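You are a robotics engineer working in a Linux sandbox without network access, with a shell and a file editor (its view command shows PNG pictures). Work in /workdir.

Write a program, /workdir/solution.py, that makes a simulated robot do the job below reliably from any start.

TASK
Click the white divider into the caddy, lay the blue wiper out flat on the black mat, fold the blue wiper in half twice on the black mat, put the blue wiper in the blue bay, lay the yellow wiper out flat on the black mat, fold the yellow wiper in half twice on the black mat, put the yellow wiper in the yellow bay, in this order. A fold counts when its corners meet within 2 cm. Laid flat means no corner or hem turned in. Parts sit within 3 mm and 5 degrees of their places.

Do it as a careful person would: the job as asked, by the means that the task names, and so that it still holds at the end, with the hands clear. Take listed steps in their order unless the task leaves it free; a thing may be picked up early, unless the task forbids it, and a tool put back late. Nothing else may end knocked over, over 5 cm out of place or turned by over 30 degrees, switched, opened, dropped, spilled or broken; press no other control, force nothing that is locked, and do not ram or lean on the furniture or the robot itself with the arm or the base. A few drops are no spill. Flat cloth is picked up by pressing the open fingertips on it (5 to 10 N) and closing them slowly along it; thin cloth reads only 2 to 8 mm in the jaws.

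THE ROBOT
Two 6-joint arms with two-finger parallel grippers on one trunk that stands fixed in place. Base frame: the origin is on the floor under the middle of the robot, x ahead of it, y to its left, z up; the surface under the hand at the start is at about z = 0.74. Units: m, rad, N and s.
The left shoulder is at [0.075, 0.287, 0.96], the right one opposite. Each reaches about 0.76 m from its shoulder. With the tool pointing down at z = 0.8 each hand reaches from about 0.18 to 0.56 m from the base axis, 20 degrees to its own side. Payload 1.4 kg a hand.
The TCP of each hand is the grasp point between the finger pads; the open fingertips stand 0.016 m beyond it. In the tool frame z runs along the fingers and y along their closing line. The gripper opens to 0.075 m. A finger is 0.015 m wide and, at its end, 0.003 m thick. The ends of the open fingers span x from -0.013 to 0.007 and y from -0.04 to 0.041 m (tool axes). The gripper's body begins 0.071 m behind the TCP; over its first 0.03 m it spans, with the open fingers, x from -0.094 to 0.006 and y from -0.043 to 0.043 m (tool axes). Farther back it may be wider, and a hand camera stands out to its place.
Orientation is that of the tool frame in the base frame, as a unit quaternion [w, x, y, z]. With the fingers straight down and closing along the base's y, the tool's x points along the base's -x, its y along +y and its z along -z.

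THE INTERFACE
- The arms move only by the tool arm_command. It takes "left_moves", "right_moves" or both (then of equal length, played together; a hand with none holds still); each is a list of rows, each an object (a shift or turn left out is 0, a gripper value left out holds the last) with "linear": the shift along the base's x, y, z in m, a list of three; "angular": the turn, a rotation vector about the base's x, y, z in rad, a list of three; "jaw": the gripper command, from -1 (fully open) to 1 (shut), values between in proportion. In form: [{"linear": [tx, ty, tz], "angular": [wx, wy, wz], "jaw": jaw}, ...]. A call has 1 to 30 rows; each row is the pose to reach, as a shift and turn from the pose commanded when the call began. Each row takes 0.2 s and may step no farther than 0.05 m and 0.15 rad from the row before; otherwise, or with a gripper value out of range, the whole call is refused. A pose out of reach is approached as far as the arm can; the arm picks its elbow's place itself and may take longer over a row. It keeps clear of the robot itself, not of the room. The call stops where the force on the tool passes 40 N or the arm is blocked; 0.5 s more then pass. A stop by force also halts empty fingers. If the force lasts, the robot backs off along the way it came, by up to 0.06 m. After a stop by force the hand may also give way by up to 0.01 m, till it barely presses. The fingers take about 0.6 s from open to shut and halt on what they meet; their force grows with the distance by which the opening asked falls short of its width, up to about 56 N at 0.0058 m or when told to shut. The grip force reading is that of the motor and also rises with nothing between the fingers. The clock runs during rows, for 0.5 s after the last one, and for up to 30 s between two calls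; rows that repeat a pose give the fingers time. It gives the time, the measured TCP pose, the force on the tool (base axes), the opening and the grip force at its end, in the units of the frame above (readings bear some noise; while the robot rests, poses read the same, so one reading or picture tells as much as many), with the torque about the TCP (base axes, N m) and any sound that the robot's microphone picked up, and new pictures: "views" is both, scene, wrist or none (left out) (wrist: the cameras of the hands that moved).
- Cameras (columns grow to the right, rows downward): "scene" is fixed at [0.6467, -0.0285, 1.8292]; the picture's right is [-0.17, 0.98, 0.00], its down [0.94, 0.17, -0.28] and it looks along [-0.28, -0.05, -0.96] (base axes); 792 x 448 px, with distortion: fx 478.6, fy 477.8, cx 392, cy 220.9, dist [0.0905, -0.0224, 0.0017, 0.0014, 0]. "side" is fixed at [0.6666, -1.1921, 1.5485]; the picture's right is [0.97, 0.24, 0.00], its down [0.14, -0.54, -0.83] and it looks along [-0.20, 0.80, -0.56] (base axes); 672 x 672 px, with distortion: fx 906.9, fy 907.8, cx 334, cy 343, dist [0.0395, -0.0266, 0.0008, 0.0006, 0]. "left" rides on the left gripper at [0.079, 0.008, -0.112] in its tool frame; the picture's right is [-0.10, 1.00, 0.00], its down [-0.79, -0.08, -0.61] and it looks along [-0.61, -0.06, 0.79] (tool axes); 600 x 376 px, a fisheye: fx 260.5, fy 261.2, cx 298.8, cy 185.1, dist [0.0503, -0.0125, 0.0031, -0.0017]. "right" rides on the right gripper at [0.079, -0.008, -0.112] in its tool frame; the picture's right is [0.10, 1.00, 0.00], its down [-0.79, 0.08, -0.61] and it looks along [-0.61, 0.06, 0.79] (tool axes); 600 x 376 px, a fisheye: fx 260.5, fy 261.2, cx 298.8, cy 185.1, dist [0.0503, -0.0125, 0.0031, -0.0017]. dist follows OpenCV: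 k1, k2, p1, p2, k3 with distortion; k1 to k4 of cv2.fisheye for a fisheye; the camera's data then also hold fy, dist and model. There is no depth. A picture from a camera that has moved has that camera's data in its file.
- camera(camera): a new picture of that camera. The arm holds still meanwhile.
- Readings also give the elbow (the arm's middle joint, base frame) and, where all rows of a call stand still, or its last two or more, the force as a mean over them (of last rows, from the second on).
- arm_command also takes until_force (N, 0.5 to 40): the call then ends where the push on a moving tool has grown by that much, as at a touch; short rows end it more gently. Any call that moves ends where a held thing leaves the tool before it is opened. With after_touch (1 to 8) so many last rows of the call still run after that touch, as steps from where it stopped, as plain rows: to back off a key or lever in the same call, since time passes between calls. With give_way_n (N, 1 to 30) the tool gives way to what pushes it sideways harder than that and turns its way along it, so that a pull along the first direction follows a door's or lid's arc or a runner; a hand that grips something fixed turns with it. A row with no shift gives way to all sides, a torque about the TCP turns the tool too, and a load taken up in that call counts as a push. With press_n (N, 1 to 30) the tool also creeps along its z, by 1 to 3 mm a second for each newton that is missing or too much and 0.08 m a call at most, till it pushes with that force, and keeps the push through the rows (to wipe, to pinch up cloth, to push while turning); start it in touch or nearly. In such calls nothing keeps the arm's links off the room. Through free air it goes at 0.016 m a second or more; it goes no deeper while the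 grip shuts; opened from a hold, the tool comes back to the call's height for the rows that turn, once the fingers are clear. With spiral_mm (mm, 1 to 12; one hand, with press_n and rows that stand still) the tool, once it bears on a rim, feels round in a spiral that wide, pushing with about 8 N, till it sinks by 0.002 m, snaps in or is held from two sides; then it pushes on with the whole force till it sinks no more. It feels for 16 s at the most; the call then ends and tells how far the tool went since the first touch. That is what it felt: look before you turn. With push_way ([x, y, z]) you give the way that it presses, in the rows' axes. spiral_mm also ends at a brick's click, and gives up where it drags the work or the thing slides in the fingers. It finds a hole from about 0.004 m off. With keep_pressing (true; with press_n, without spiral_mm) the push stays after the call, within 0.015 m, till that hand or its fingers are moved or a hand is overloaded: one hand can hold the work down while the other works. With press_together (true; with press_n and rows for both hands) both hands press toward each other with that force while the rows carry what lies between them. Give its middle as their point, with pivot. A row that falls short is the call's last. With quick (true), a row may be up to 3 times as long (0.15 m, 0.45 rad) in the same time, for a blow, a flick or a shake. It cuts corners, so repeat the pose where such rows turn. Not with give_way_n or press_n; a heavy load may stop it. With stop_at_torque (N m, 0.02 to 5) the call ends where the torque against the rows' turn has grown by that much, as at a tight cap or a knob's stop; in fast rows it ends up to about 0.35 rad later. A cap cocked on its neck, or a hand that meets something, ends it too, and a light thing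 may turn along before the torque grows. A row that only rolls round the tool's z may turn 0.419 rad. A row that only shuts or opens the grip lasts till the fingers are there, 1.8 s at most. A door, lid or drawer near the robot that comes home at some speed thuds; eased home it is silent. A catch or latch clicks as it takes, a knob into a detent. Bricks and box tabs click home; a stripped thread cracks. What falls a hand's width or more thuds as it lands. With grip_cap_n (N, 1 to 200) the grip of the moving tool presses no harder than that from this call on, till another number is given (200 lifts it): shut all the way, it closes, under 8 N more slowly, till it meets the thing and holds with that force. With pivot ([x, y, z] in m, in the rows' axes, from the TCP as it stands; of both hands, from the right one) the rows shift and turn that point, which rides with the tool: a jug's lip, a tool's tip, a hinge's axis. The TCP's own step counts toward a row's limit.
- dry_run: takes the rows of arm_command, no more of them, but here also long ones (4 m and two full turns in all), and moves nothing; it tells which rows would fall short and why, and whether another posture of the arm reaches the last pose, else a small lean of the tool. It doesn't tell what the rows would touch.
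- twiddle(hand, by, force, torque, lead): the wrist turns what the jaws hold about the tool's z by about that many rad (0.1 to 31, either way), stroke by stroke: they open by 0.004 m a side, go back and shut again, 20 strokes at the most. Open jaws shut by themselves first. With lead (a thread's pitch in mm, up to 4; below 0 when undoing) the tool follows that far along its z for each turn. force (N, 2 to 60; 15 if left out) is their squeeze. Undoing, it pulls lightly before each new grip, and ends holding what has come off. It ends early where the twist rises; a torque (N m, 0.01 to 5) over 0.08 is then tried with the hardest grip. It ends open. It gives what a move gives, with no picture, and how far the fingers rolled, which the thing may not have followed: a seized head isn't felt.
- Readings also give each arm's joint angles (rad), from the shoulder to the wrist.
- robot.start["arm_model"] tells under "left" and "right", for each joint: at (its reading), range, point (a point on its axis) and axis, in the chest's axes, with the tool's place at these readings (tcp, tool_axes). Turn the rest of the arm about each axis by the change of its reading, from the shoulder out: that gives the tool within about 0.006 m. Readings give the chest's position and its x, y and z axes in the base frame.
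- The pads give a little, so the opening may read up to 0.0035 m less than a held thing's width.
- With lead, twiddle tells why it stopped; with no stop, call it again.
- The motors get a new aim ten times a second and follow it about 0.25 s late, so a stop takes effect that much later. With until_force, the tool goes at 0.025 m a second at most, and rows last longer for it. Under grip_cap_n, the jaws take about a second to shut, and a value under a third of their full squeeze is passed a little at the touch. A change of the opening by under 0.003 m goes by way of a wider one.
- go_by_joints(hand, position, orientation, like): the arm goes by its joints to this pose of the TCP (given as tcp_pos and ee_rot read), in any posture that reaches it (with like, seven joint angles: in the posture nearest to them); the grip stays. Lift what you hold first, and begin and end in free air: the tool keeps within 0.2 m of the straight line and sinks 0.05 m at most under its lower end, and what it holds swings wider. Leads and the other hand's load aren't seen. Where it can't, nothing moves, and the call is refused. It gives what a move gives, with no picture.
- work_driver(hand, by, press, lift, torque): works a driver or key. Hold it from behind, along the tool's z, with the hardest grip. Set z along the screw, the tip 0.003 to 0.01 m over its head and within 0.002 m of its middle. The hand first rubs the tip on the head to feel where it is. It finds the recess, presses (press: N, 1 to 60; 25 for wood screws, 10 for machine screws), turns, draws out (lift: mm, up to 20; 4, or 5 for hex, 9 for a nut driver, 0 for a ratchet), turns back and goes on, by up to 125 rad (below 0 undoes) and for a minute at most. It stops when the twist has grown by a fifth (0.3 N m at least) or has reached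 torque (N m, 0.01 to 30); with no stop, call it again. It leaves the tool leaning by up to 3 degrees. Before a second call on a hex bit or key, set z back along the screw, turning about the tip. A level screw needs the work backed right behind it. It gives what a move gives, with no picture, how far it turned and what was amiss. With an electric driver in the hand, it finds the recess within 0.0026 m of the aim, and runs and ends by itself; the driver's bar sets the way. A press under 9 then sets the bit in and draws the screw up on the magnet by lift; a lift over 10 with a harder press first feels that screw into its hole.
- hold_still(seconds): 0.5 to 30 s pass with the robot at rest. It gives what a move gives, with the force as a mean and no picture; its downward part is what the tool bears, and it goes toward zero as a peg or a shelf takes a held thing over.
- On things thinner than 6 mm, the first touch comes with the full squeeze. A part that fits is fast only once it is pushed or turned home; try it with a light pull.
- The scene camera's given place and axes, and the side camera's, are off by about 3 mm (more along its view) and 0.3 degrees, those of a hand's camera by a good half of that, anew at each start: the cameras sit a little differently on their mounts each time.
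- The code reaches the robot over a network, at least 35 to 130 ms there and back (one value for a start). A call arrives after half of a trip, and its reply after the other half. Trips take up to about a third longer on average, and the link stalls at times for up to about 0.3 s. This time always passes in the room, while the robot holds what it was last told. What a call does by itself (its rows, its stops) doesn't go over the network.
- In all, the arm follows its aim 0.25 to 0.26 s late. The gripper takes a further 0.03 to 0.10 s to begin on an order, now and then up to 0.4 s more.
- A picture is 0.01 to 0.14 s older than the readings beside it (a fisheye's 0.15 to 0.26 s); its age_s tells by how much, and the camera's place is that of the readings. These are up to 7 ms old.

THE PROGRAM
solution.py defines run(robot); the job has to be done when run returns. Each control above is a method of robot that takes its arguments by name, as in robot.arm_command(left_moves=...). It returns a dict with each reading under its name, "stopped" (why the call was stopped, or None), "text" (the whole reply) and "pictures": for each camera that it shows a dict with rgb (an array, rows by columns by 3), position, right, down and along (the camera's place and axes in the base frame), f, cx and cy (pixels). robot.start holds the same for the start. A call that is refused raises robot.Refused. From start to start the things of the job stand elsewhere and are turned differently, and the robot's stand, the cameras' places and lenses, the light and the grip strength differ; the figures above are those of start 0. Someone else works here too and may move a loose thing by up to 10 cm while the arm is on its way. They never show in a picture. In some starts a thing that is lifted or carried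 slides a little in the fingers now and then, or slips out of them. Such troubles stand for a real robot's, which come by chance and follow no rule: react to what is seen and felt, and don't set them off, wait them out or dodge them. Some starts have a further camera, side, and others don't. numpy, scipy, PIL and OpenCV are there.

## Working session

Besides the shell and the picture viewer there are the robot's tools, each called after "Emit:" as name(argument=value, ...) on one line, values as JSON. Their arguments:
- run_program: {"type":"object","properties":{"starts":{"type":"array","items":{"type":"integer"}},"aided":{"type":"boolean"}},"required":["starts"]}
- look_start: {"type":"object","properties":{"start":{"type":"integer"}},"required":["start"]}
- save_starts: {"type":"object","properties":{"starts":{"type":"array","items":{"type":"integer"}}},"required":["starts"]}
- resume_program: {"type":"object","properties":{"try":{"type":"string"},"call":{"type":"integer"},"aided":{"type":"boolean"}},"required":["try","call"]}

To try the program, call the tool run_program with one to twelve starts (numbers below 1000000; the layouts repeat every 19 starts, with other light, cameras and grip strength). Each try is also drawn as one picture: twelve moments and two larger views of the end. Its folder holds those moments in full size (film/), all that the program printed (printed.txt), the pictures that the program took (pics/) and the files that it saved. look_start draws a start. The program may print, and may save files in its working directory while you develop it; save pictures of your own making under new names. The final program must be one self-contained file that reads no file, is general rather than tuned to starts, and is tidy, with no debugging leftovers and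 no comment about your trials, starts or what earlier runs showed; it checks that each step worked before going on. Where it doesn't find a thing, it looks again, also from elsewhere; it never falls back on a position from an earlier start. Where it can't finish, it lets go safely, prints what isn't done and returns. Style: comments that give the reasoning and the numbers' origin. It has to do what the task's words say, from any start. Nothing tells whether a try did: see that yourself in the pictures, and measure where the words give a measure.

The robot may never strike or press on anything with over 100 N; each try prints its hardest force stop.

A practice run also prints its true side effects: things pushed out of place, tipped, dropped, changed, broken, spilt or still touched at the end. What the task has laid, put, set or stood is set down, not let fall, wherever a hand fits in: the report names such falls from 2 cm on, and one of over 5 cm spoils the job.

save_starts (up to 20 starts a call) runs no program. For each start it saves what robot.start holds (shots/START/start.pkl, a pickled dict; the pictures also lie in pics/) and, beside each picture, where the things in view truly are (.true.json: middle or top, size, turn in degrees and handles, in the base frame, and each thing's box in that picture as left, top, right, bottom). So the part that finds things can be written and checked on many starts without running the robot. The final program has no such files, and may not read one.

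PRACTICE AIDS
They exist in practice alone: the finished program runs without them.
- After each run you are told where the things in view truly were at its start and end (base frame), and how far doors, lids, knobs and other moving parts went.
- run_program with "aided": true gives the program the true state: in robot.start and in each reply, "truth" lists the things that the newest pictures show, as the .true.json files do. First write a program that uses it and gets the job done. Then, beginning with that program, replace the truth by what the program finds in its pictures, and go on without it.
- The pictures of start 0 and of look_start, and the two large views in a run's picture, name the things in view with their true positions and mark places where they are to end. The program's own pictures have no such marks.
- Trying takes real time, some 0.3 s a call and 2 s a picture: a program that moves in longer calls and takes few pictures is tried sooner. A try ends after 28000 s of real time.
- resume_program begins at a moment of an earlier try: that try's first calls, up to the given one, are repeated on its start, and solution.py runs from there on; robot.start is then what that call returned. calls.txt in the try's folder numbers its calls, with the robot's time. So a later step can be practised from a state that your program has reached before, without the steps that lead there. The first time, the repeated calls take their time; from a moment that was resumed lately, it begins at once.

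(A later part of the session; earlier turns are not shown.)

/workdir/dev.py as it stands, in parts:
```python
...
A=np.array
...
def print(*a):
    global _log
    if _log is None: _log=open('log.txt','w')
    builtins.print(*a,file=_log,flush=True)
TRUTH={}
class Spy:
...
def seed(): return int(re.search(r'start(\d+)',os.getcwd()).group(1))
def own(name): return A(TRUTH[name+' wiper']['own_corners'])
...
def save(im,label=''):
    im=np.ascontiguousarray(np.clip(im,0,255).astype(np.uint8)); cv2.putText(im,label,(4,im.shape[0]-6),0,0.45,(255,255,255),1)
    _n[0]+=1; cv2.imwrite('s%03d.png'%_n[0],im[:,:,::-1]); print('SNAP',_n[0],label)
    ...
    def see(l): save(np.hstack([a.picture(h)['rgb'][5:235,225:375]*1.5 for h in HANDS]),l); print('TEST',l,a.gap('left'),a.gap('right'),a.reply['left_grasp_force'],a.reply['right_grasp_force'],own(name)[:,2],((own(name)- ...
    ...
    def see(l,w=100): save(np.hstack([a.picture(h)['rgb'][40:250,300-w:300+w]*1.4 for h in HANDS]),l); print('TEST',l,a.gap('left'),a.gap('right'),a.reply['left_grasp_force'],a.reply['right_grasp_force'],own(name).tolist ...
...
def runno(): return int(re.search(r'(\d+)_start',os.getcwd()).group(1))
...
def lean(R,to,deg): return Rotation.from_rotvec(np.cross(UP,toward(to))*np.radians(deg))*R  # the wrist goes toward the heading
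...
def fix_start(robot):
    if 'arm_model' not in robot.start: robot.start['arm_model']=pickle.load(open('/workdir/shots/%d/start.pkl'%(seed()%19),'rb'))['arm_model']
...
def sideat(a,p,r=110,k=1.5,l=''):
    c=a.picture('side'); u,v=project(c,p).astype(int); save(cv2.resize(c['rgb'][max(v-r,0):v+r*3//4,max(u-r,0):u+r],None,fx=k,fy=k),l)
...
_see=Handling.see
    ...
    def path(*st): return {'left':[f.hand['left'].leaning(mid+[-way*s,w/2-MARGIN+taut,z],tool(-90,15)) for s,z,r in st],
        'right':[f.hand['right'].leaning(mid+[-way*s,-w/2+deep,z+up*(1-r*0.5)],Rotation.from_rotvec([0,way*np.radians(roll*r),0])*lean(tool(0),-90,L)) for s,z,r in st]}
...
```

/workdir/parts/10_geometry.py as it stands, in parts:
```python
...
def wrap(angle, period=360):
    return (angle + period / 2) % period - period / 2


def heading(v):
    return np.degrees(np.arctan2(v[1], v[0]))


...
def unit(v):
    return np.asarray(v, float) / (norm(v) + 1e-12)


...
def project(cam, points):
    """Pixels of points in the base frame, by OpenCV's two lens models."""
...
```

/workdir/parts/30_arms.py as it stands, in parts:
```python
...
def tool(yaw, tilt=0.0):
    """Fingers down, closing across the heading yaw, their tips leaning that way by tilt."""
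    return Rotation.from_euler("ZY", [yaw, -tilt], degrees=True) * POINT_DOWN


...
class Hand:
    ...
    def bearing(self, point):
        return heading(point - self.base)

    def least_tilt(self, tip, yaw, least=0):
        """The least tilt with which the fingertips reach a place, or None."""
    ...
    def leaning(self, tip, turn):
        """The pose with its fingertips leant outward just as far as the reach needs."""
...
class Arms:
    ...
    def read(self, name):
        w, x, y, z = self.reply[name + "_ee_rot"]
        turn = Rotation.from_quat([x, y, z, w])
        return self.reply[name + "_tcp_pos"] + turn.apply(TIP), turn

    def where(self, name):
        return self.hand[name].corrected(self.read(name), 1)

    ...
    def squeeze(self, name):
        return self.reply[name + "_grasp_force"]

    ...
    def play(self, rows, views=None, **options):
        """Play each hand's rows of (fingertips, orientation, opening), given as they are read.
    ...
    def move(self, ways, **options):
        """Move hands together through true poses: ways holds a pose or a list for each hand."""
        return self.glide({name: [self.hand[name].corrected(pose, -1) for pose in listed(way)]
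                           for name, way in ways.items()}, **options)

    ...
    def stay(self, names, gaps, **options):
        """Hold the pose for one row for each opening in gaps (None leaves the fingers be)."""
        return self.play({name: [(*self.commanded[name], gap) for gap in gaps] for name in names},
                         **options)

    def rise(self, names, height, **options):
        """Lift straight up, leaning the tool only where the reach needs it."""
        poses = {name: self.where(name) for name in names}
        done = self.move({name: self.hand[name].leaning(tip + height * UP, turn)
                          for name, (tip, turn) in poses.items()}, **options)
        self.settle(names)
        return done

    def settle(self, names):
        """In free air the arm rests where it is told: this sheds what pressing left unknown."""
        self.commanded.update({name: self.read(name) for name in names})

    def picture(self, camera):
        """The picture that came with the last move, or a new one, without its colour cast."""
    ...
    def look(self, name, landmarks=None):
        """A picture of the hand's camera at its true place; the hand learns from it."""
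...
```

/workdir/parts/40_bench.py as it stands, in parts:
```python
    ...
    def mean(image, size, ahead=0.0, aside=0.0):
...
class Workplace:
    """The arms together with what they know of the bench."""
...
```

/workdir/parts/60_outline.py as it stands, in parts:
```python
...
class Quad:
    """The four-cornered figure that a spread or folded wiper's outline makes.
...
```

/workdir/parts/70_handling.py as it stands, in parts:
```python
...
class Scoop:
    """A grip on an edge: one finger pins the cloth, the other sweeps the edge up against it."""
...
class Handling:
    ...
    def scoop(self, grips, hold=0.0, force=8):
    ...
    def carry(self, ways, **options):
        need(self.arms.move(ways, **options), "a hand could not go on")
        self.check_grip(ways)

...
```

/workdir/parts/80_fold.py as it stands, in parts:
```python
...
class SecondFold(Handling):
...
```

```bash
cd /workdir; for d in runs/08[0-9]_* runs/09[01]_*; do echo $d $(wc -l < $d/calls.txt) $(grep -c . $d/log.txt); done; grep -E '^#|TEST' runs/090_start42/log.txt | cut -c1-90 | head -24; sed -n '24,54p' runs/090_start42/calls.txt | cut -c1-70; grep TEST runs/057_start2/log.txt; sed -n 199,223p dev.py | cut -c1-260
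```

```text
runs/080_start2 85 36
runs/081_start2 92 48
runs/082_start63 66 59
runs/083_start42 45 47
runs/084_start75 45 48
runs/085_start2 102 59
runs/086_start42 78 52
runs/087_start2 110 50
runs/088_start42 77 51
runs/089_start2 107 44
runs/090_start42 74 44
runs/091_start63 81 44
TEST strip [292. 141. 289. 143.] [18. 15. 16. 16.] 5 6 [ 0.0088 -0.0206  0.0025]
TEST strip pairs [11.  0. -2.] [4. 3. 1.] top 0.755
#3 n/slide/touch/travel/glide t152(+11.5) | l [0.5069, -0.0034, 0.8288] F[-3.02, 2.05, 0.2
TEST still 0.0 0.0
TEST still 0.0 0.0
#4 _up/turn/slide/touch/glide t154(+2.1) | l [0.5091, -0.0148, 0.7658] F[-6.1, 5.3, 5.3] g
#5 e_up/turn/slide/touch/stay t155(+1.4) | l [0.5093, -0.0146, 0.7663] F[-2.35, 2.07, 5.49
#6 line_up/turn/slide/glide t157(+2.0) | l [0.5113, -0.0094, 0.7661] F[0.9, -1.6, 5.7] gap
#7 e_up/turn/slide/rise/glide t158(+1.2) | l [0.5045, -0.0011, 0.8292] F[-0.3, 1.4, -0.5] 
#8 overview/park/travel/glide t164(+5.8) | l [0.1112, 0.5737, 0.946] F[0.21, 1.81, 0.37] g
TEST strip [297. 143. 286. 142.] [19. 15. 17. 15.] 7 -1 [ 0.0045 -0.0087  0.0025]
TEST strip pairs [11. -1. -2.] [5. 1. 1.] top 0.755
#9 take/touch/travel/glide t171(+6.6) | l [0.4475, 0.0148, 0.8337] F[0.75, -0.64, -0.42] g
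TEST still 0.01 0.0
TEST still 0.0 0.0
#10 take/touch/glide t173(+2.1) | l [0.4463, 0.0108, 0.7659] F[0.1, 1.4, 4.3] gap 72.3 g0 
#11 take/touch/stay t174(+1.4) | l [0.4461, 0.0112, 0.7649] F[-1.6, 2.07, 6.28] gap 72.3 g
#12 take/stay t177(+2.4) | l [0.447, 0.0087, 0.7654] F[0.75, 0.93, 7.37] gap 40.2 g0 | r [
#13 take/rise/glide t178(+1.5) | l [0.4451, 0.0107, 0.804] F[0.8, 0.7, -0.8] gap 40.2 g0 |
#14 take/go/glide t182(+4.0) | l [0.4442, 0.0448, 0.8232] F[0.99, 0.02, -0.67] gap 40.2 g0
#15 take/go/glide t185(+3.0) | l [0.4438, 0.0088, 0.7734] F[-1.2, 3.4, 3.2] gap 40.1 g0 | 
#17 take/go/glide t187(+1.3) | l [0.4422, 0.008, 0.7937] F[0.5, 0.3, -0.3] gap 30.2 g0 | r
#18 take/go/glide t188(+1.0) | l [0.4429, 0.0135, 0.7898] F[-0.6, 0.1, -0.3] gap 12.1 g0 |
#19 take/go/glide t189(+1.4) | l [0.4429, 0.0167, 0.7859] F[-2.17, 0.28, 1.02] gap 1.7 g58
24 73.0 s arm_command
25 74.0 s arm_command
26 80.6 s arm_command
27 81.7 s camera
28 86.5 s camera
29 93.1 s arm_command
30 95.3 s arm_command
31 96.7 s arm_command
32 99.1 s arm_command
33 100.6 s arm_command
34 104.0 s arm_command
35 108.6 s arm_command
36 110.4 s arm_command
37 111.4 s arm_command
38 117.8 s arm_command
39 124.1 s arm_command
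40 126.2 s arm_command
41 127.6 s arm_command
42 132.5 s arm_command
43 133.7 s arm_command
44 140.3 s arm_command
45 141.3 s camera
46 145.7 s camera
47 151.8 s arm_command
48 153.9 s arm_command
49 155.3 s arm_command
50 157.3 s arm_command
51 158.5 s arm_command
52 164.3 s arm_command
53 170.9 s arm_command
54 173.0 s arm_command
TEST turned spread 16 [[0, 0, 0], [4, -2, 6], [6, 11, 5], [0, -4, 2]] top 0.762
TEST gripped spread 16 [[0, 0, 0], [3, -1, 5], [5, 11, 6], [0, -4, 1]] top 0.768
TEST at wall spread 16 [[0, 0, 0], [4, 2, 5], [4, 15, 6], [0, -1, 2]] top 0.827
TEST over spread 15 [[0, 0, 0], [5, 3, 13], [2, 15, 0], [0, 1, 4]] top 0.827
TEST down spread 17 [[0, 0, 0], [7, -10, 5], [4, 7, 7], [1, -3, 1]] top 0.776
TEST open spread 16 [[0, 0, 0], [8, -8, 5], [4, 8, 7], [1, -2, 1]] top 0.772
TEST free spread 16 [[0, 0, 0], [8, -8, 5], [4, 8, 7], [1, -2, 1]] top 0.772
    a.move({h:(a.where(h)[0]+0.05*UP+0.02*sg*v+SIDE[h]*u*0.03,a.where(h)[1]) for h in HANDS},speed=0.06,rest=2,views='wrist'); spread(name,'free'); save(a.picture('right')['rgb'][40:240,100:500]*1.3)
def d_plough(a,h,pin,out,gap,F=14,roll=2,hold=0.002,n=5,share=0.9,yaw=None,more=0,tilt=0):
    """pin: where the pinning finger stands; out: heading to the other finger"""
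    o=toward(out); b=a.hand[h].bearing(pin)
    if yaw is None: yaw=min((out+90,out-90),key=lambda y:abs(wrap(y-b)))
    p=at(pin,0.745)+o*gap/2+(toward(yaw)*0.007+UP*0.003)*(tilt>5); R=Rotation.from_rotvec(np.cross(UP,o)*np.radians(roll))*tool(yaw,tilt)
    must(a.move({h:(p+0.07*UP,R)},gap=gap,rest=1,views='wrist')); a.settle([h]); a.look(h)
    must(a.move({h:[(p+.015*UP,R),(p+.002*UP,R)]},speed=0.06)); a.stay([h],[None]*4,press_n=F)
    q,S=a.commanded[h]
    a.play({h:[(q-share*o*(gap-g)/2,lean(S,out,more*(1-g/gap)**2),g) for g in list(np.linspace(gap,hold,n+1)[1:])+[hold]]},press_n=F,views='wrist'); tipview(a.picture(h),'shut %.1f %.0f'%(a.gap(h)*1e3,a.reply[h+'_grasp_force']))
    return yaw
def lean(R,to,deg): return Rotation.from_rotvec(np.cross(UP,toward(to))*np.radians(deg))*R  # the wrist goes toward the heading
def d_held(a,h,name,l=''):
    C=own(name); p=a.where(h)[0]; i=np.sort(np.argsort(norm(C-p,axis=1))[:2]); print('TEST',l,h,'gap %.1f f %.0f'%(a.gap(h)*1e3,a.reply[h+'_grasp_force']),i,((C[i]-p)*1e3).round().tolist())
def d_foldC(a,name,lw=180,bite=0.024,out=0.014,mg=0.015,xfree=0.53,zrel=0.018,tl=45,t2=(30,18),flip=0,hold=0.002,over=0.012,F=14):
    c,v,u=d_strip(name); u=u*np.sign(u[1]); v=v*np.sign(v[0]); C=own(name); held=np.argsort(C@v)[:2]; free=np.argsort(C@v)[2:]; gap=bite+out; H=heading(v); K=at(C[held].mean(0),0.745)
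    def see(l,w=100,hs=HANDS): save(np.hstack([a.picture(h)['rgb'][30:260,300-w:300+w]*1.4 for h in hs]),l); print('TEST',l,a.gap('left'),a.gap('right'),a.reply['left_grasp_force'],a.reply['right_grasp_force'],own(name).tolist())
    K2=K; pr=K+v*bite+u*0.016; yr=d_plough(a,'right',pr,H+180,gap,hold=hold,F=F)
    a.move({'right':(pr+0.003*UP,lean(tool(yr),H-90,t2[1]))},views='wrist'); pairs(name,'right'); d_held(a,'right',name)
    pl=K+v*bite+u*(0.14-mg); yl=d_plough(a,'left',pl,H+180,gap,hold=0.001,F=8,tilt=tl); pairs(name,'left')
    P={'left':(pl,lean(tool(yl),H+90,t2[0])),'right':(pr,lean(tool(yr),H-90,t2[1]))}
    def go(*ws): return {h:[(p+UP*z+(x-pr[0])*v,lean(R,180,t)) for x,z,t in ws] for h,(p,R) in P.items()}
    L=0.285-bite; xc=xfree-0.1425; r=0.1425-bite
    must(a.move(go((pr[0],0.02,0),(0.36,0.36+L+0.07-xfree,10),(xc,r+0.015,0)),speed=0.07,rest=2,views='wrist')); a.settle(HANDS); [a.look(h) for h in HANDS]; see('half',200,['right'])
    e=own(name)[free].mean(0); xe=pr[0]+(e-pr)@v-bite+over; du=(e-K2)@u; print('TEST xe',xe,du)
```

```bash
cd /workdir; cp tmp/80_fold_over.py parts/80_fold.py; cat >> dev.py <<'EOF'

def order(col,way):
    """corner indices: lower-far, upper-far, upper-held, lower-held; way: rough direction of the fold"""
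    C=own(col); far=np.argsort(-C@way); lo=far[:2][np.argmin(C[far[:2],2])]; up=far[:2].sum()-lo
    nb=lambda i,j:[k for k in((i+1)%4,(i-1)%4) if k!=j][0]
    return A([lo,up,nb(up,lo),nb(lo,up)])
def d_single(f,h='right',way=(0,-1,0),inset=0.035,bite=0.036,hold=0.002,F=12,pitch=45,over=0.004,zend=0.012,pics=True,slack=0.0):
    a=f.arms; col=f.colour; H=f.hand[h]; quad=Quad(f.see()); e=f.bench.mat-TRUTH['black mat']['top']; O=order(col,A(way)); C=own(col)[O]+e
    N=at(C[2:].mean(0),MAT_Z); u=unit(at(C[:2].mean(0)-N,0)); v=np.cross(UP,u); v*=np.sign((quad.middle-N)@v); B=A([u,v,UP]).T; mm=lambda x:(x@B*1e3).round().astype(int).tolist()
    print('TEST upper-lower far',mm(C[1]-C[0]),'held',mm(C[2]-C[3]))
    def stack(l):
        D=own(col)[O]+e; print('TEST',l,'%.1f/%.0f'%(a.gap(h)*1e3,a.squeeze(h)),'spread %.0f'%(max(norm(p-q) for p in D for q in D)*1e3),mm(D-D[0])[1:],'moved',mm(D[0]-C[0])[:2],'top',TRUTH[col+' wiper']['top_z'])
    def rel(l): print('TEST',l,'%.1f/%.0f'%(a.gap(h)*1e3,a.squeeze(h)),mm(own(col)[O][2:]+e-a.where(h)[0]))
    def pic(l,wide=False):
        c=a.picture(h)
        if pics: save(c['rgb'][0:300,100:500]*1.3 if wide else cv2.resize(c['rgb'][80:250,215:385]*1.4,None,fx=1.5,fy=1.5),l)
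    end=N+u*min((C[2:]-N)@u); pin=end+u*bite+v*inset+PLY*UP; yaw=min((heading(u)+90,heading(u)-90),key=lambda y:abs(wrap(y-H.bearing(pin)))); yaw=wrap(yaw)
    tilt=H.least_tilt(pin-u*0.03,yaw); print('TEST yaw',round(yaw),'tilt',tilt,pin)
    g=Scoop(pin,heading(-u),yaw,tilt,bite); f.tighten=lambda n:None
    f.scoop({h:g},hold,F); pic('held'); rel('held')
    r=WIPER_SIDE/2-bite-slack
    def P(far,th,lift=0.0,ah=0.0): return H.leaning(far+v*inset-u*(WIPER_SIDE/2+r*np.cos(np.radians(th))-ah)+UP*(r*np.sin(np.radians(th))+lift),lean(tool(yaw),heading(u),pitch*max(th-90,0)/90))
    far=at(C[:2].mean(0),MAT_Z)
    f.carry({h:[P(far,th) for th in(12,35,60,90)]},speed=0.07,views='wrist'); a.settle([h]); c=a.look(h)
    if pics: save(c['rgb'][0:300,100:500]*1.3,'half')
    rel('half'); far=at((own(col)[O]+e)[:2].mean(0),MAT_Z)
    f.carry({h:[P(far,120,0.003,over/3),P(far,150,0.006,over),P(far,170,0.008,over+slack),P(far,180,zend,over+slack)]},speed=0.06,views='wrist'); pic('down',True); stack('down')
    p,R=a.commanded[h]; y=R.apply([0,1,0]); y*=np.sign(y@u)
    a.play({h:[(p+(-y*0.5+u*0.5)*gp,R,gp) for gp in(0.012,0.024,0.036,0.036)]},views='wrist'); pic('open'); stack('open')
    p,R=a.where(h); a.move({h:[H.leaning(p+u*0.04,R),H.leaning(p+u*0.04+UP*0.06,tool(yaw))]},speed=0.05); a.settle([h])
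    q=Quad(f.see()); stack('end'); print('TEST quad',(q.sides*1e3).round())
    if 'side' in a.robot.start.get('pictures',{}) or seed()==2: sideat(a,own(col).mean(0),70,2.2)
EOF
cat > solution.py <<'EOF'
import sys; sys.path.insert(0,'/workdir')
from dev import *
import dev
@guard
def run(robot):
    fix_start(robot); w=Workplace(robot); col='blue' if seed()<57 else 'yellow'
    f=SecondFold(w,col)
    d_single(f,way=(1,0,0),pitch=25,inset={2:0.035,42:0.05,63:0.022}[seed()])
EOF
python3 mock.py 0 0.44,-0.03,0.285,0.142,0
```

```text
  File "/workdir/dev.py", line 36, in g
  File "/workdir/solution.py", line 8, in run
KeyError: 19
EXC
mock done 5s
```

Emit:
resume_program(try="089_start2", call=85, aided=true)

```text
start 2: the program ran to its end; ended at 306 s after 14 calls; force stops 0; side effects: none; picture: runs/116_start2/film.png
truly, at the start (base frame, m): white divider middle [0.424, -0.333, 0.771], turned 2.0 degrees; blue wiper middle [0.321, 0.248, 0.762], its own corners [[0.276, 0.338, 0.741], [0.282, 0.236, 0.741], [0.331, 0.142, 0.741], [0.39, 0.315, 0.743]], 30% lying open; black mat top [0.47, -0.09, 0.743], turned -90.0 degrees; blue bay top [0.356, -0.46, 0.744], turned -90.0 degrees; yellow wiper middle [0.576, 0.195, 0.758], its own corners [[0.566, 0.26, 0.741], [0.625, 0.181, 0.741], [0.621, 0.081, 0.744], [0.458, 0.233, 0.741]], 33% lying open; yellow bay top [0.544, -0.46, 0.744], turned -90.0 degrees; wiper caddy middle [0.45, -0.46, 0.758], turned -90.0 degrees
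truly, at the end (base frame, m): white divider middle [0.424, -0.333, 0.771], turned 2.0 degrees; blue wiper middle [0.543, -0.049, 0.75], its own corners [[0.625, -0.094, 0.744], [0.582, -0.096, 0.767], [0.628, -0.084, 0.768], [0.621, -0.097, 0.745]], 26% lying open; black mat top [0.47, -0.09, 0.743], turned -90.0 degrees; blue bay top [0.356, -0.46, 0.744], turned -90.0 degrees; yellow wiper middle [0.576, 0.195, 0.758], its own corners [[0.566, 0.26, 0.741], [0.625, 0.181, 0.741], [0.621, 0.081, 0.744], [0.458, 0.233, 0.741]], 33% lying open; yellow bay top [0.544, -0.46, 0.744], turned -90.0 degrees; wiper caddy middle [0.45, -0.46, 0.758], turned -90.0 degrees; folded blue t-shirt middle [0.452, 0.801, 0.769], turned -89.0 degrees
```

Emit:
resume_program(try="090_start42", call=52, aided=true)

```text
start 42: the program ran to its end; ended at 200 s after 13 calls; force stops 0; side effects: none; picture: runs/117_start42/film.png
truly, at the start (base frame, m): white divider middle [0.428, -0.382, 0.771], turned -3.0 degrees; blue wiper middle [0.319, 0.212, 0.76], its own corners [[0.259, 0.302, 0.741], [0.279, 0.21, 0.741], [0.308, 0.121, 0.741], [0.396, 0.278, 0.743]], 29% lying open; black mat top [0.47, -0.14, 0.743], turned -90.0 degrees; blue bay top [0.356, -0.51, 0.744], turned -90.0 degrees; yellow wiper middle [0.588, 0.162, 0.758], its own corners [[0.612, 0.222, 0.743], [0.636, 0.136, 0.741], [0.6, 0.046, 0.745], [0.488, 0.24, 0.741]], 32% lying open; yellow bay top [0.544, -0.51, 0.744], turned -90.0 degrees; wiper caddy middle [0.45, -0.51, 0.758], turned -90.0 degrees
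truly, at the end (base frame, m): white divider middle [0.428, -0.382, 0.771], turned -3.0 degrees; blue wiper middle [0.53, -0.056, 0.748], its own corners [[0.603, -0.118, 0.744], [0.59, -0.117, 0.76], [0.594, -0.118, 0.766], [0.593, -0.121, 0.745]], 25% lying open; black mat top [0.47, -0.14, 0.743], turned -90.0 degrees; blue bay top [0.356, -0.51, 0.744], turned -90.0 degrees; yellow wiper middle [0.588, 0.162, 0.758], its own corners [[0.612, 0.222, 0.743], [0.636, 0.136, 0.741], [0.6, 0.046, 0.745], [0.488, 0.24, 0.741]], 32% lying open; yellow bay top [0.544, -0.51, 0.744], turned -90.0 degrees; wiper caddy middle [0.45, -0.51, 0.758], turned -90.0 degrees; folded blue t-shirt middle [0.452, 0.751, 0.769], turned -89.0 degrees; folded blue t-shirt middle [0.46, 0.742, 0.749], turned -91.0 degrees
```

Emit:
resume_program(try="091_start63", call=59, aided=true)

```text
start 63: the program ran to its end; ended at 214 s after 14 calls; force stops 0; side effects: none; picture: runs/118_start63/film.png
truly, at the start (base frame, m): white divider middle [0.374, -0.18, 0.771], turned 0.0 degrees; blue wiper middle [0.258, 0.406, 0.758], its own corners [[0.194, 0.498, 0.741], [0.236, 0.398, 0.741], [0.264, 0.302, 0.741], [0.332, 0.482, 0.743]], 32% lying open; black mat top [0.42, 0.06, 0.743], turned -90.0 degrees; blue bay top [0.306, -0.31, 0.744], turned -90.0 degrees; yellow wiper middle [0.522, 0.423, 0.757], its own corners [[0.493, 0.494, 0.741], [0.582, 0.436, 0.741], [0.597, 0.344, 0.741], [0.404, 0.427, 0.741]], 34% lying open; yellow bay top [0.494, -0.31, 0.744], turned -90.0 degrees; wiper caddy middle [0.4, -0.31, 0.758], turned -90.0 degrees
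truly, at the end (base frame, m): white divider middle [0.374, -0.18, 0.771], turned 0.0 degrees; blue wiper middle [0.258, 0.406, 0.758], its own corners [[0.194, 0.498, 0.741], [0.236, 0.398, 0.741], [0.264, 0.302, 0.741], [0.333, 0.481, 0.743]], 32% lying open; black mat top [0.42, 0.06, 0.743], turned -90.0 degrees; blue bay top [0.306, -0.31, 0.744], turned -90.0 degrees; yellow wiper middle [0.495, -0.013, 0.748], its own corners [[0.598, -0.068, 0.75], [0.597, -0.047, 0.761], [0.354, -0.099, 0.755], [0.596, -0.064, 0.746]], 38% lying open; yellow bay top [0.494, -0.31, 0.744], turned -90.0 degrees; wiper caddy middle [0.4, -0.31, 0.758], turned -90.0 degrees
```

```bash
/workdir/lg 116 118 230
```

```text
20:07:14
== 116_start2 99 306.1 s
upper-lower far [-6, -3, 1] held [-4, -1, 5]
yaw 89 tilt 0 [ 0.344  -0.0618  0.7455]
held 2.7/55 [[-17, -16, 9], [-15, -21, 3]]
half 3.4/9 [[-4, -23, 0], [-15, -17, -4]]
down 3.4/10 spread 50 [[-5, -3, 3], [-35, 7, 11], [-47, 12, 9]] moved [-6, -2] top 0.779
open 36.5/0 spread 55 [[-5, -2, 3], [-41, 7, 10], [-51, 7, 20]] moved [-7, -3] top 0.779
end 36.5/0 spread 49 [[-4, -3, 1], [3, 10, 24], [-43, -3, 23]] moved [28, 10] top 0.78
quad [158. 138. 130. 142.]
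== 117_start42 65 200.3 s
upper-lower far [-11, 1, 2] held [-5, -1, -1]
yaw 88 tilt 0 [ 0.339  -0.0576  0.7455]
held 10.6/42 [[-15, -39, 19], [-24, -30, 6]]
half 9.8/40 [[-4, -50, 8], [-9, -40, 16]]
down 9.8/40 spread 35 [[-11, 2, 2], [-26, -1, 23], [-27, 6, 21]] moved [-6, -2] top 0.79
open 36.0/0 spread 31 [[-11, 2, 2], [-19, -2, 24], [-22, 5, 14]] moved [-6, -2] top 0.771
end 36.0/0 spread 24 [[-10, -3, 1], [-9, 0, 22], [-13, 1, 16]] moved [9, 1] top 0.766
quad [143. 143. 142. 145.]
== 118_start63 73 214.2 s
upper-lower far [2, -4, 3] held [5, 0, 2]
yaw 88 tilt 0 [ 0.3356 -0.0334  0.7455]
held 8.7/44 [[-3, -20, 26], [-1, -19, 4]]
half 8.7/44 [[-6, -19, 25], [-146, -27, -101]]
down 8.7/43 spread 240 [[2, -4, 3], [-37, -1, 29], [-236, -33, 10]] moved [-3, -2] top 0.778
open 36.0/0 spread 245 [[2, -4, 4], [-15, 10, 30], [-241, -31, 11]] moved [-3, -2] top 0.776
end 36.0/0 spread 249 [[2, -4, 4], [0, 17, 15], [-240, -44, 9]] moved [11, 0] top 0.774
quad [270. 142. 263. 148.]
```

View /workdir/tmp/a.png

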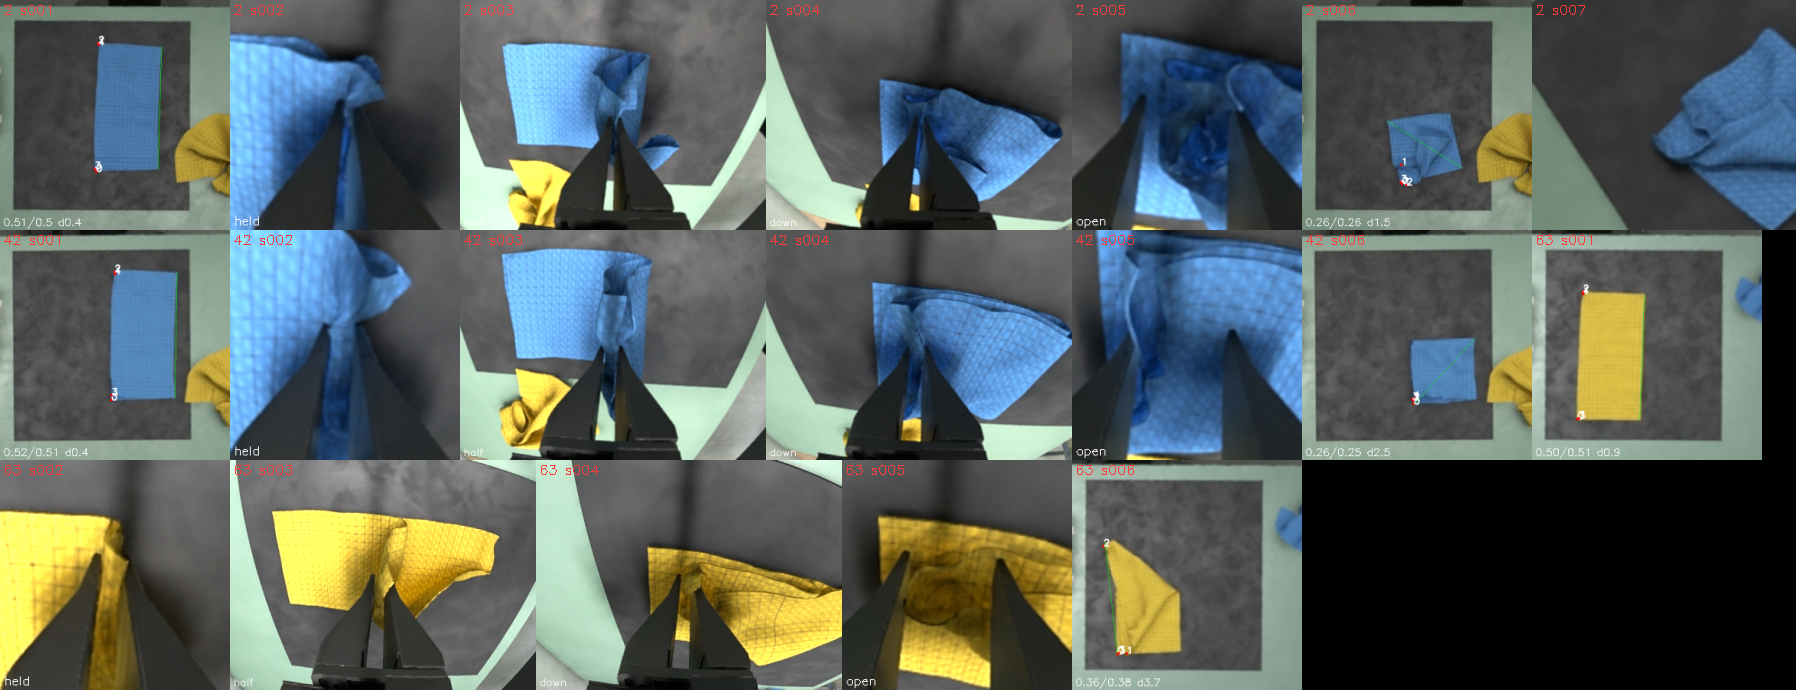

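```bash
cd /workdir; sed -n '27,200p' tmp/80_fold_zlay.py | grep -v '^$' | sed -n '1,22p;36,90p' | cut -c1-150; ls -la tmp/80_*; for d in runs/07[5-9]_* runs/08[0-4]_*; do echo $d $(date -r $d/log.txt +%H:%M) $(grep -E 'TEST (held|end|free|hung |down)|Trouble:' $d/log.txt | cut -c6-90 | tr '\n' '|' | cut -c1-330); done
```

```text
class SecondFold(Handling):
    """Hang the strip from one end, lay half of it down, and bring that end back over the other."""
    # Where both hands, facing each other, clear the trunk at the strip's near end.
    STRIP = np.array([0.49, -0.04, MAT_Z])
    ASIDE = 0.024  # from the strip's side to the middle of the fingertips
    TILT = 27  # so that the two grippers' bodies clear each other
    def run(self):
        self.fold(self.line_up())
    def line_up(self):
        """Turn the strip clockwise to lie straight ahead, with its open side on the right."""
        place = self.on_mat(self.STRIP, WIPER_SIDE / 2, WIPER_SIDE / 2 + 0.04)
        for _ in range(4):
            quad = Quad(self.see())
            angle = quad.angle + 90 * (quad.sides[1] > quad.sides[0])
            print("TEST strip", (quad.sides * 1e3).round(), (quad.bluntness * 1e3).round(), round(quad.waviness * 1e3), round(angle), quad.middle - pl
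            DEBUG("strip", self)
            if abs(angle) < 12 and norm(quad.middle - place) < 0.018:
                return quad
            self.turn(quad.middle, place, [quad.middle + s * toward(angle) for s in (0.08, -0.1)],
                      -angle)
        raise Trouble("the strip cannot be turned")
    def fold(self, quad):
        self.carry(path((0.01, 0.03), (0.05, drop - 0.04), (0, drop + 0.03), (-0.03, drop + 0.02)),
                   speed=0.1, rest=5)
        DEBUG("hung", self)
        self.carry(path((0.02, drop - 0.015), (0.165, drop - 0.145)), speed=0.07, views="wrist")
        for stations in ([(0.11, 0.075), (0.06, 0.045)], [(BITE, 0.025)]):
            for name in HANDS:
                ends[name] = self.free_corner(name, ends[name])
            DEBUG("half", self)
            self.carry(path(*stations), speed=0.06, views="wrist")
        DEBUG("down", self)
        self.let_go(HANDS)
    def free_corner(self, name, guess):
        """The corner of the lying end on a hand's side, as that hand's camera shows it."""
        cam = self.arms.look(name)
        view = TopView(cam, guess - (0.07, 0.05, 0), guess + 0.05, MAT_Z + PLY, 0.001)
        # Whatever is in the air lies beyond the fingertips, and so shows beyond them.
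        mask = cloth_mask(view, self.colour) & (view.points[..., 0] < cam["hand"][0][0] - 0.02)
        points = view.points[morph(mask, cv2.MORPH_OPEN, 2)]
        need(len(points) > 100, "the lying end is not in view")
        end = points[points[:, 0] < points[:, 0].min() + 0.025]
        side = (end[:, 1] * SIDE[name]).max() * SIDE[name]
        corner = np.array([end[abs(end[:, 1] - side) < 0.025, 0].min(), side, MAT_Z])
        print("TEST free", name, corner, ((corner - guess) * 1e3).round())
        DEBUG("free", self, cam, name)
        return corner
-rw-r--r-- 1 agent agent 7054 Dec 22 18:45 tmp/80_fold_mflat.py
-rw-r--r-- 1 agent agent 4075 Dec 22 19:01 tmp/80_fold_mpinch.py
-rw-r--r-- 1 agent agent 5634 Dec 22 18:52 tmp/80_fold_over.py
-rw-r--r-- 1 agent agent 6736 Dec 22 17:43 tmp/80_fold_trace.py
-rw-r--r-- 1 agent agent 4935 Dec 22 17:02 tmp/80_fold_zlay.py
runs/075_start57 16:35
runs/076_start41 16:36
runs/077_start2 16:47 held [(0.0027, 46.6), (0.0088, 8.7)]|hung [0.0025, 0.0022]|hung pairs [15. 76. -9.] [-57. 146. -78.] top 1.028|free left [0.339 0.0566 0.743 ] [-31. 23. 0.]|free right [ 0.36 -0.1054 0.743 ] [-10. 5. 0.]|free left [0.343 0.0566 0.743 ] [4. 0. 0.]|free right [ 0.365 -0.1064 0.743 ] [ 5. -1. 0.]|down spread 130 [[0,
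runs/078_start2 16:52 held [(0.0024, 46.1), (0.0019, 47.0)]|hung [0.0024, 0.0019]|hung pairs [41. 72. -9.] [ -63. 159. -116.] top 1.025|free left [0.347 0.059 0.743] [-23. 30. 0.]|free right [ 0.362 -0.1056 0.743 ] [-8. 7. 0.]|free left [0.352 0.058 0.743] [ 5. -1. 0.]|free right [ 0.362 -0.1046 0.743 ] [0. 1. 0.]|down spread 217 [[0, 0, 0
runs/079_start63 16:56 held [(0.0051, 8.6), (0.0055, 6.7)]|hung [0.0052, 0.0034]|hung pairs [ 11. -18. 8.] [-6. -1. 7.] top 1.028|free left [0.33 0.0186 0.743 ] [-40. -26. 0.]|free right [ 0.341 -0.1231 0.743 ] [-29. -27. 0.]|free left [0.342 0.0196 0.743 ] [12. 1. 0.]|free right [ 0.341 -0.1181 0.743 ] [0. 5. 0.]|down spread 38 [[0, 0
runs/080_start2 17:06 hung spread 28 [[0, 0, 0], [-21, -1, 13], [-27, -7, 14], [-4, -11, 23]] top 0.921|end spread 30 [[0, 0, 0], [-22, -2, 3], [-28, -10, 0], [-4, 1, 3]] top 0.767|
runs/081_start2 17:11 hung spread 57 [[0, 0, 0], [-17, -14, 0], [-27, -18, -5], [30, -15, 33]] top 0.912|end spread 50 [[0, 0, 0], [-36, -31, 7], [-35, -36, 0], [-17, -5, 4]] top 0.765|
runs/082_start63 17:13 hung spread 172 [[0, 0, 0], [-91, -6, -22], [-154, 76, -57], [-7, 70, -53]] top 0.908|end spread 148 [[0, 0, 0], [-26, -19, 6], [-33, 59, -1], [50, 108, -3]] top 0.78|
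runs/083_start42 17:15 rouble: it has been moved|
runs/084_start75 17:18 rouble: it has been moved|
```

```bash
cd /workdir; python3 - <<'EOF'
import re
s=open('dev.py').read()
s=s.replace("pics=True,slack=0.0):","pics=True,slack=0.0,iron=0):")
s=s.replace("""    p,R=a.where(h); a.move({h:[H.leaning(p+u*0.04,R),H.leaning(p+u*0.04+UP*0.06,tool(yaw))]},speed=0.05); a.settle([h])
    q=Quad""","""    def low(l):
        k=at(own(col).mean(0)+e,MAT_Z); a.move({h:(k-v*0.01-u*0.03+UP*0.035,tool(yaw,30))},gap=0.075,views='wrist'); a.settle([h]); c=a.look(h); x,y=project(c,k-u*0.05).astype(int)
        save(cv2.resize(c['rgb'][max(y-90,0):y+30,x-140:x+140]*1.3,None,fx=2,fy=2),l); stack(l)
    a.rise([h],0.04); low('off')
    if iron:
        k=at(own(col)[O[0]]+e,MAT_Z)+v*0.025; R=tool(yaw,H.least_tilt(k,yaw) or 0)
        a.move({h:[(k-u*0.05+UP*0.04,R),(k-u*0.05+UP*0.018,R),(k-u*0.012+UP*0.016,R)]},gap=0.0,speed=0.06); a.stay([h],[None]*8,press_n=iron); stack('pressed'); a.rise([h],0.04); low('ironed')
    q=Quad""")
s=s.replace("    if 'side' in a.robot.start.get('pictures',{}) or seed()==2: sideat(a,own(col).mean(0),70,2.2)\n","")
s=s.replace("    if pics: save(c['rgb'][0:300,100:500]*1.3,'half')\n","")
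s=s.replace("quad=Quad(f.see()); e=f.bench.mat-TRUTH","quad=Quad(_see(f)); e=f.bench.mat-TRUTH")
open('dev.py','w').write(s)
EOF
cat > solution.py <<'EOF'
import sys; sys.path.insert(0,'/workdir')
from dev import *
import dev
@guard
def run(robot):
    fix_start(robot); w=Workplace(robot); col='blue' if seed()<57 else 'yellow'
    f=SecondFold(w,col)
    if runno()<122: d_single(f,way=(1,0,0),pitch=25,inset=0.065,iron=8,over=0.006,zend=0.016)
    else: d_single(f,way=(1,0,0),pitch=25,inset=0.06,iron=8,bite=0.055,hold=0.004,over=0.006,zend=0.016)
EOF
python3 mock.py 0 0.44,-0.03,0.285,0.142,0 | tail -4
```

```text
TEST ironed 75.0/0 spread 318 [[0, 142, 0], [-285, 142, 0], [-285, 0, 0]] moved [0, 0] top 0.806
TEST end 75.0/0 spread 318 [[0, 142, 0], [-285, 142, 0], [-285, 0, 0]] moved [0, 0] top 0.806
TEST quad [286. 143. 286. 144.]
mock done 7s
```

Emit:
resume_program(try="089_start2", call=85, aided=true)

```text
start 2: the program ran to its end; ended at 302 s after 18 calls; force stops 0; side effects: none; picture: runs/119_start2/film.png
truly, at the start (base frame, m): white divider middle [0.424, -0.333, 0.771], turned 2.0 degrees; blue wiper middle [0.321, 0.248, 0.762], its own corners [[0.276, 0.338, 0.741], [0.282, 0.236, 0.741], [0.331, 0.142, 0.741], [0.39, 0.315, 0.743]], 30% lying open; black mat top [0.47, -0.09, 0.743], turned -90.0 degrees; blue bay top [0.356, -0.46, 0.744], turned -90.0 degrees; yellow wiper middle [0.576, 0.195, 0.758], its own corners [[0.566, 0.26, 0.741], [0.625, 0.181, 0.741], [0.621, 0.081, 0.744], [0.458, 0.233, 0.741]], 33% lying open; yellow bay top [0.544, -0.46, 0.744], turned -90.0 degrees; wiper caddy middle [0.45, -0.46, 0.758], turned -90.0 degrees
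truly, at the end (base frame, m): white divider middle [0.424, -0.333, 0.771], turned 2.0 degrees; blue wiper middle [0.528, -0.038, 0.749], its own corners [[0.592, -0.104, 0.744], [0.582, -0.11, 0.752], [0.616, -0.099, 0.744], [0.587, -0.107, 0.746]], 27% lying open; black mat top [0.47, -0.09, 0.743], turned -90.0 degrees; blue bay top [0.356, -0.46, 0.744], turned -90.0 degrees; yellow wiper middle [0.576, 0.195, 0.758], its own corners [[0.566, 0.26, 0.741], [0.625, 0.181, 0.741], [0.621, 0.081, 0.744], [0.458, 0.233, 0.741]], 33% lying open; yellow bay top [0.544, -0.46, 0.744], turned -90.0 degrees; wiper caddy middle [0.45, -0.46, 0.758], turned -90.0 degrees; folded blue t-shirt middle [0.452, 0.801, 0.769], turned -89.0 degrees
```

Emit:
resume_program(try="090_start42", call=52, aided=true)

```text
start 42: the program ran to its end; ended at 207 s after 18 calls; force stops 0; side effects: none; picture: runs/120_start42/film.png
truly, at the start (base frame, m): white divider middle [0.428, -0.382, 0.771], turned -3.0 degrees; blue wiper middle [0.319, 0.212, 0.76], its own corners [[0.259, 0.302, 0.741], [0.279, 0.21, 0.741], [0.308, 0.121, 0.741], [0.396, 0.278, 0.743]], 29% lying open; black mat top [0.47, -0.14, 0.743], turned -90.0 degrees; blue bay top [0.356, -0.51, 0.744], turned -90.0 degrees; yellow wiper middle [0.588, 0.162, 0.758], its own corners [[0.612, 0.222, 0.743], [0.636, 0.136, 0.741], [0.6, 0.046, 0.745], [0.488, 0.24, 0.741]], 32% lying open; yellow bay top [0.544, -0.51, 0.744], turned -90.0 degrees; wiper caddy middle [0.45, -0.51, 0.758], turned -90.0 degrees
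truly, at the end (base frame, m): white divider middle [0.428, -0.382, 0.771], turned -3.0 degrees; blue wiper middle [0.525, -0.053, 0.75], its own corners [[0.588, -0.12, 0.744], [0.593, -0.094, 0.765], [0.597, -0.1, 0.762], [0.574, -0.123, 0.745]], 25% lying open; black mat top [0.47, -0.14, 0.743], turned -90.0 degrees; blue bay top [0.356, -0.51, 0.744], turned -90.0 degrees; yellow wiper middle [0.588, 0.162, 0.758], its own corners [[0.612, 0.222, 0.743], [0.636, 0.136, 0.741], [0.6, 0.046, 0.745], [0.488, 0.24, 0.741]], 32% lying open; yellow bay top [0.544, -0.51, 0.744], turned -90.0 degrees; wiper caddy middle [0.45, -0.51, 0.758], turned -90.0 degrees; folded blue t-shirt middle [0.452, 0.751, 0.769], turned -89.0 degrees; folded blue t-shirt middle [0.46, 0.742, 0.749], turned -91.0 degrees
```

Emit:
resume_program(try="091_start63", call=59, aided=true)

```text
start 63: the program ran to its end; ended at 219 s after 18 calls; force stops 0; side effects: none; picture: runs/121_start63/film.png
truly, at the start (base frame, m): white divider middle [0.374, -0.18, 0.771], turned 0.0 degrees; blue wiper middle [0.258, 0.406, 0.758], its own corners [[0.194, 0.498, 0.741], [0.236, 0.398, 0.741], [0.264, 0.302, 0.741], [0.332, 0.482, 0.743]], 32% lying open; black mat top [0.42, 0.06, 0.743], turned -90.0 degrees; blue bay top [0.306, -0.31, 0.744], turned -90.0 degrees; yellow wiper middle [0.522, 0.423, 0.757], its own corners [[0.493, 0.494, 0.741], [0.582, 0.436, 0.741], [0.597, 0.344, 0.741], [0.404, 0.427, 0.741]], 34% lying open; yellow bay top [0.494, -0.31, 0.744], turned -90.0 degrees; wiper caddy middle [0.4, -0.31, 0.758], turned -90.0 degrees
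truly, at the end (base frame, m): white divider middle [0.374, -0.18, 0.771], turned 0.0 degrees; blue wiper middle [0.258, 0.406, 0.758], its own corners [[0.194, 0.498, 0.741], [0.236, 0.398, 0.741], [0.264, 0.302, 0.741], [0.333, 0.481, 0.743]], 32% lying open; black mat top [0.42, 0.06, 0.743], turned -90.0 degrees; blue bay top [0.306, -0.31, 0.744], turned -90.0 degrees; yellow wiper middle [0.523, 0.003, 0.749], its own corners [[0.582, -0.069, 0.749], [0.538, -0.06, 0.771], [0.528, -0.042, 0.749], [0.58, -0.065, 0.746]], 23% lying open; yellow bay top [0.494, -0.31, 0.744], turned -90.0 degrees; wiper caddy middle [0.4, -0.31, 0.758], turned -90.0 degrees
```

Emit:
resume_program(try="089_start2", call=85, aided=true)

```text
start 2: the program ran to its end; ended at 306 s after 18 calls; force stops 0; side effects: none; picture: runs/122_start2/film.png
truly, at the start (base frame, m): white divider middle [0.424, -0.333, 0.771], turned 2.0 degrees; blue wiper middle [0.321, 0.248, 0.762], its own corners [[0.276, 0.338, 0.741], [0.282, 0.236, 0.741], [0.331, 0.142, 0.741], [0.39, 0.315, 0.743]], 30% lying open; black mat top [0.47, -0.09, 0.743], turned -90.0 degrees; blue bay top [0.356, -0.46, 0.744], turned -90.0 degrees; yellow wiper middle [0.576, 0.195, 0.758], its own corners [[0.566, 0.26, 0.741], [0.625, 0.181, 0.741], [0.621, 0.081, 0.744], [0.458, 0.233, 0.741]], 33% lying open; yellow bay top [0.544, -0.46, 0.744], turned -90.0 degrees; wiper caddy middle [0.45, -0.46, 0.758], turned -90.0 degrees
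truly, at the end (base frame, m): white divider middle [0.424, -0.333, 0.771], turned 2.0 degrees; blue wiper middle [0.525, -0.039, 0.748], its own corners [[0.596, -0.107, 0.744], [0.566, -0.107, 0.765], [0.59, -0.111, 0.759], [0.591, -0.11, 0.747]], 27% lying open; black mat top [0.47, -0.09, 0.743], turned -90.0 degrees; blue bay top [0.356, -0.46, 0.744], turned -90.0 degrees; yellow wiper middle [0.576, 0.195, 0.758], its own corners [[0.566, 0.26, 0.741], [0.625, 0.181, 0.741], [0.621, 0.081, 0.744], [0.458, 0.233, 0.741]], 33% lying open; yellow bay top [0.544, -0.46, 0.744], turned -90.0 degrees; wiper caddy middle [0.45, -0.46, 0.758], turned -90.0 degrees; folded blue t-shirt middle [0.452, 0.801, 0.769], turned -89.0 degrees
```

Emit:
resume_program(try="090_start42", call=52, aided=true)

```text
start 42: the program ran to its end; ended at 212 s after 18 calls; force stops 0; side effects: none; picture: runs/123_start42/film.png
truly, at the start (base frame, m): white divider middle [0.428, -0.382, 0.771], turned -3.0 degrees; blue wiper middle [0.319, 0.212, 0.76], its own corners [[0.259, 0.302, 0.741], [0.279, 0.21, 0.741], [0.308, 0.121, 0.741], [0.396, 0.278, 0.743]], 29% lying open; black mat top [0.47, -0.14, 0.743], turned -90.0 degrees; blue bay top [0.356, -0.51, 0.744], turned -90.0 degrees; yellow wiper middle [0.588, 0.162, 0.758], its own corners [[0.612, 0.222, 0.743], [0.636, 0.136, 0.741], [0.6, 0.046, 0.745], [0.488, 0.24, 0.741]], 32% lying open; yellow bay top [0.544, -0.51, 0.744], turned -90.0 degrees; wiper caddy middle [0.45, -0.51, 0.758], turned -90.0 degrees
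truly, at the end (base frame, m): white divider middle [0.428, -0.382, 0.771], turned -3.0 degrees; blue wiper middle [0.515, -0.056, 0.751], its own corners [[0.586, -0.121, 0.744], [0.51, -0.108, 0.753], [0.532, -0.131, 0.746], [0.574, -0.123, 0.745]], 24% lying open; black mat top [0.47, -0.14, 0.743], turned -90.0 degrees; blue bay top [0.356, -0.51, 0.744], turned -90.0 degrees; yellow wiper middle [0.588, 0.162, 0.758], its own corners [[0.612, 0.222, 0.743], [0.636, 0.136, 0.741], [0.6, 0.046, 0.745], [0.488, 0.24, 0.741]], 32% lying open; yellow bay top [0.544, -0.51, 0.744], turned -90.0 degrees; wiper caddy middle [0.45, -0.51, 0.758], turned -90.0 degrees; folded blue t-shirt middle [0.452, 0.751, 0.769], turned -89.0 degrees; folded blue t-shirt middle [0.46, 0.742, 0.749], turned -91.0 degrees
```

Emit:
resume_program(try="091_start63", call=59, aided=true)

```text
start 63: the program ran to its end; ended at 219 s after 18 calls; force stops 0; side effects: none; picture: runs/124_start63/film.png
truly, at the start (base frame, m): white divider middle [0.374, -0.18, 0.771], turned 0.0 degrees; blue wiper middle [0.258, 0.406, 0.758], its own corners [[0.194, 0.498, 0.741], [0.236, 0.398, 0.741], [0.264, 0.302, 0.741], [0.332, 0.482, 0.743]], 32% lying open; black mat top [0.42, 0.06, 0.743], turned -90.0 degrees; blue bay top [0.306, -0.31, 0.744], turned -90.0 degrees; yellow wiper middle [0.522, 0.423, 0.757], its own corners [[0.493, 0.494, 0.741], [0.582, 0.436, 0.741], [0.597, 0.344, 0.741], [0.404, 0.427, 0.741]], 34% lying open; yellow bay top [0.494, -0.31, 0.744], turned -90.0 degrees; wiper caddy middle [0.4, -0.31, 0.758], turned -90.0 degrees
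truly, at the end (base frame, m): white divider middle [0.374, -0.18, 0.771], turned 0.0 degrees; blue wiper middle [0.258, 0.406, 0.758], its own corners [[0.194, 0.498, 0.741], [0.236, 0.398, 0.741], [0.264, 0.302, 0.741], [0.333, 0.481, 0.743]], 32% lying open; black mat top [0.42, 0.06, 0.743], turned -90.0 degrees; blue bay top [0.306, -0.31, 0.744], turned -90.0 degrees; yellow wiper middle [0.516, 0.001, 0.748], its own corners [[0.581, -0.069, 0.746], [0.582, -0.064, 0.76], [0.571, -0.067, 0.765], [0.579, -0.065, 0.744]], 26% lying open; yellow bay top [0.494, -0.31, 0.744], turned -90.0 degrees; wiper caddy middle [0.4, -0.31, 0.758], turned -90.0 degrees
```

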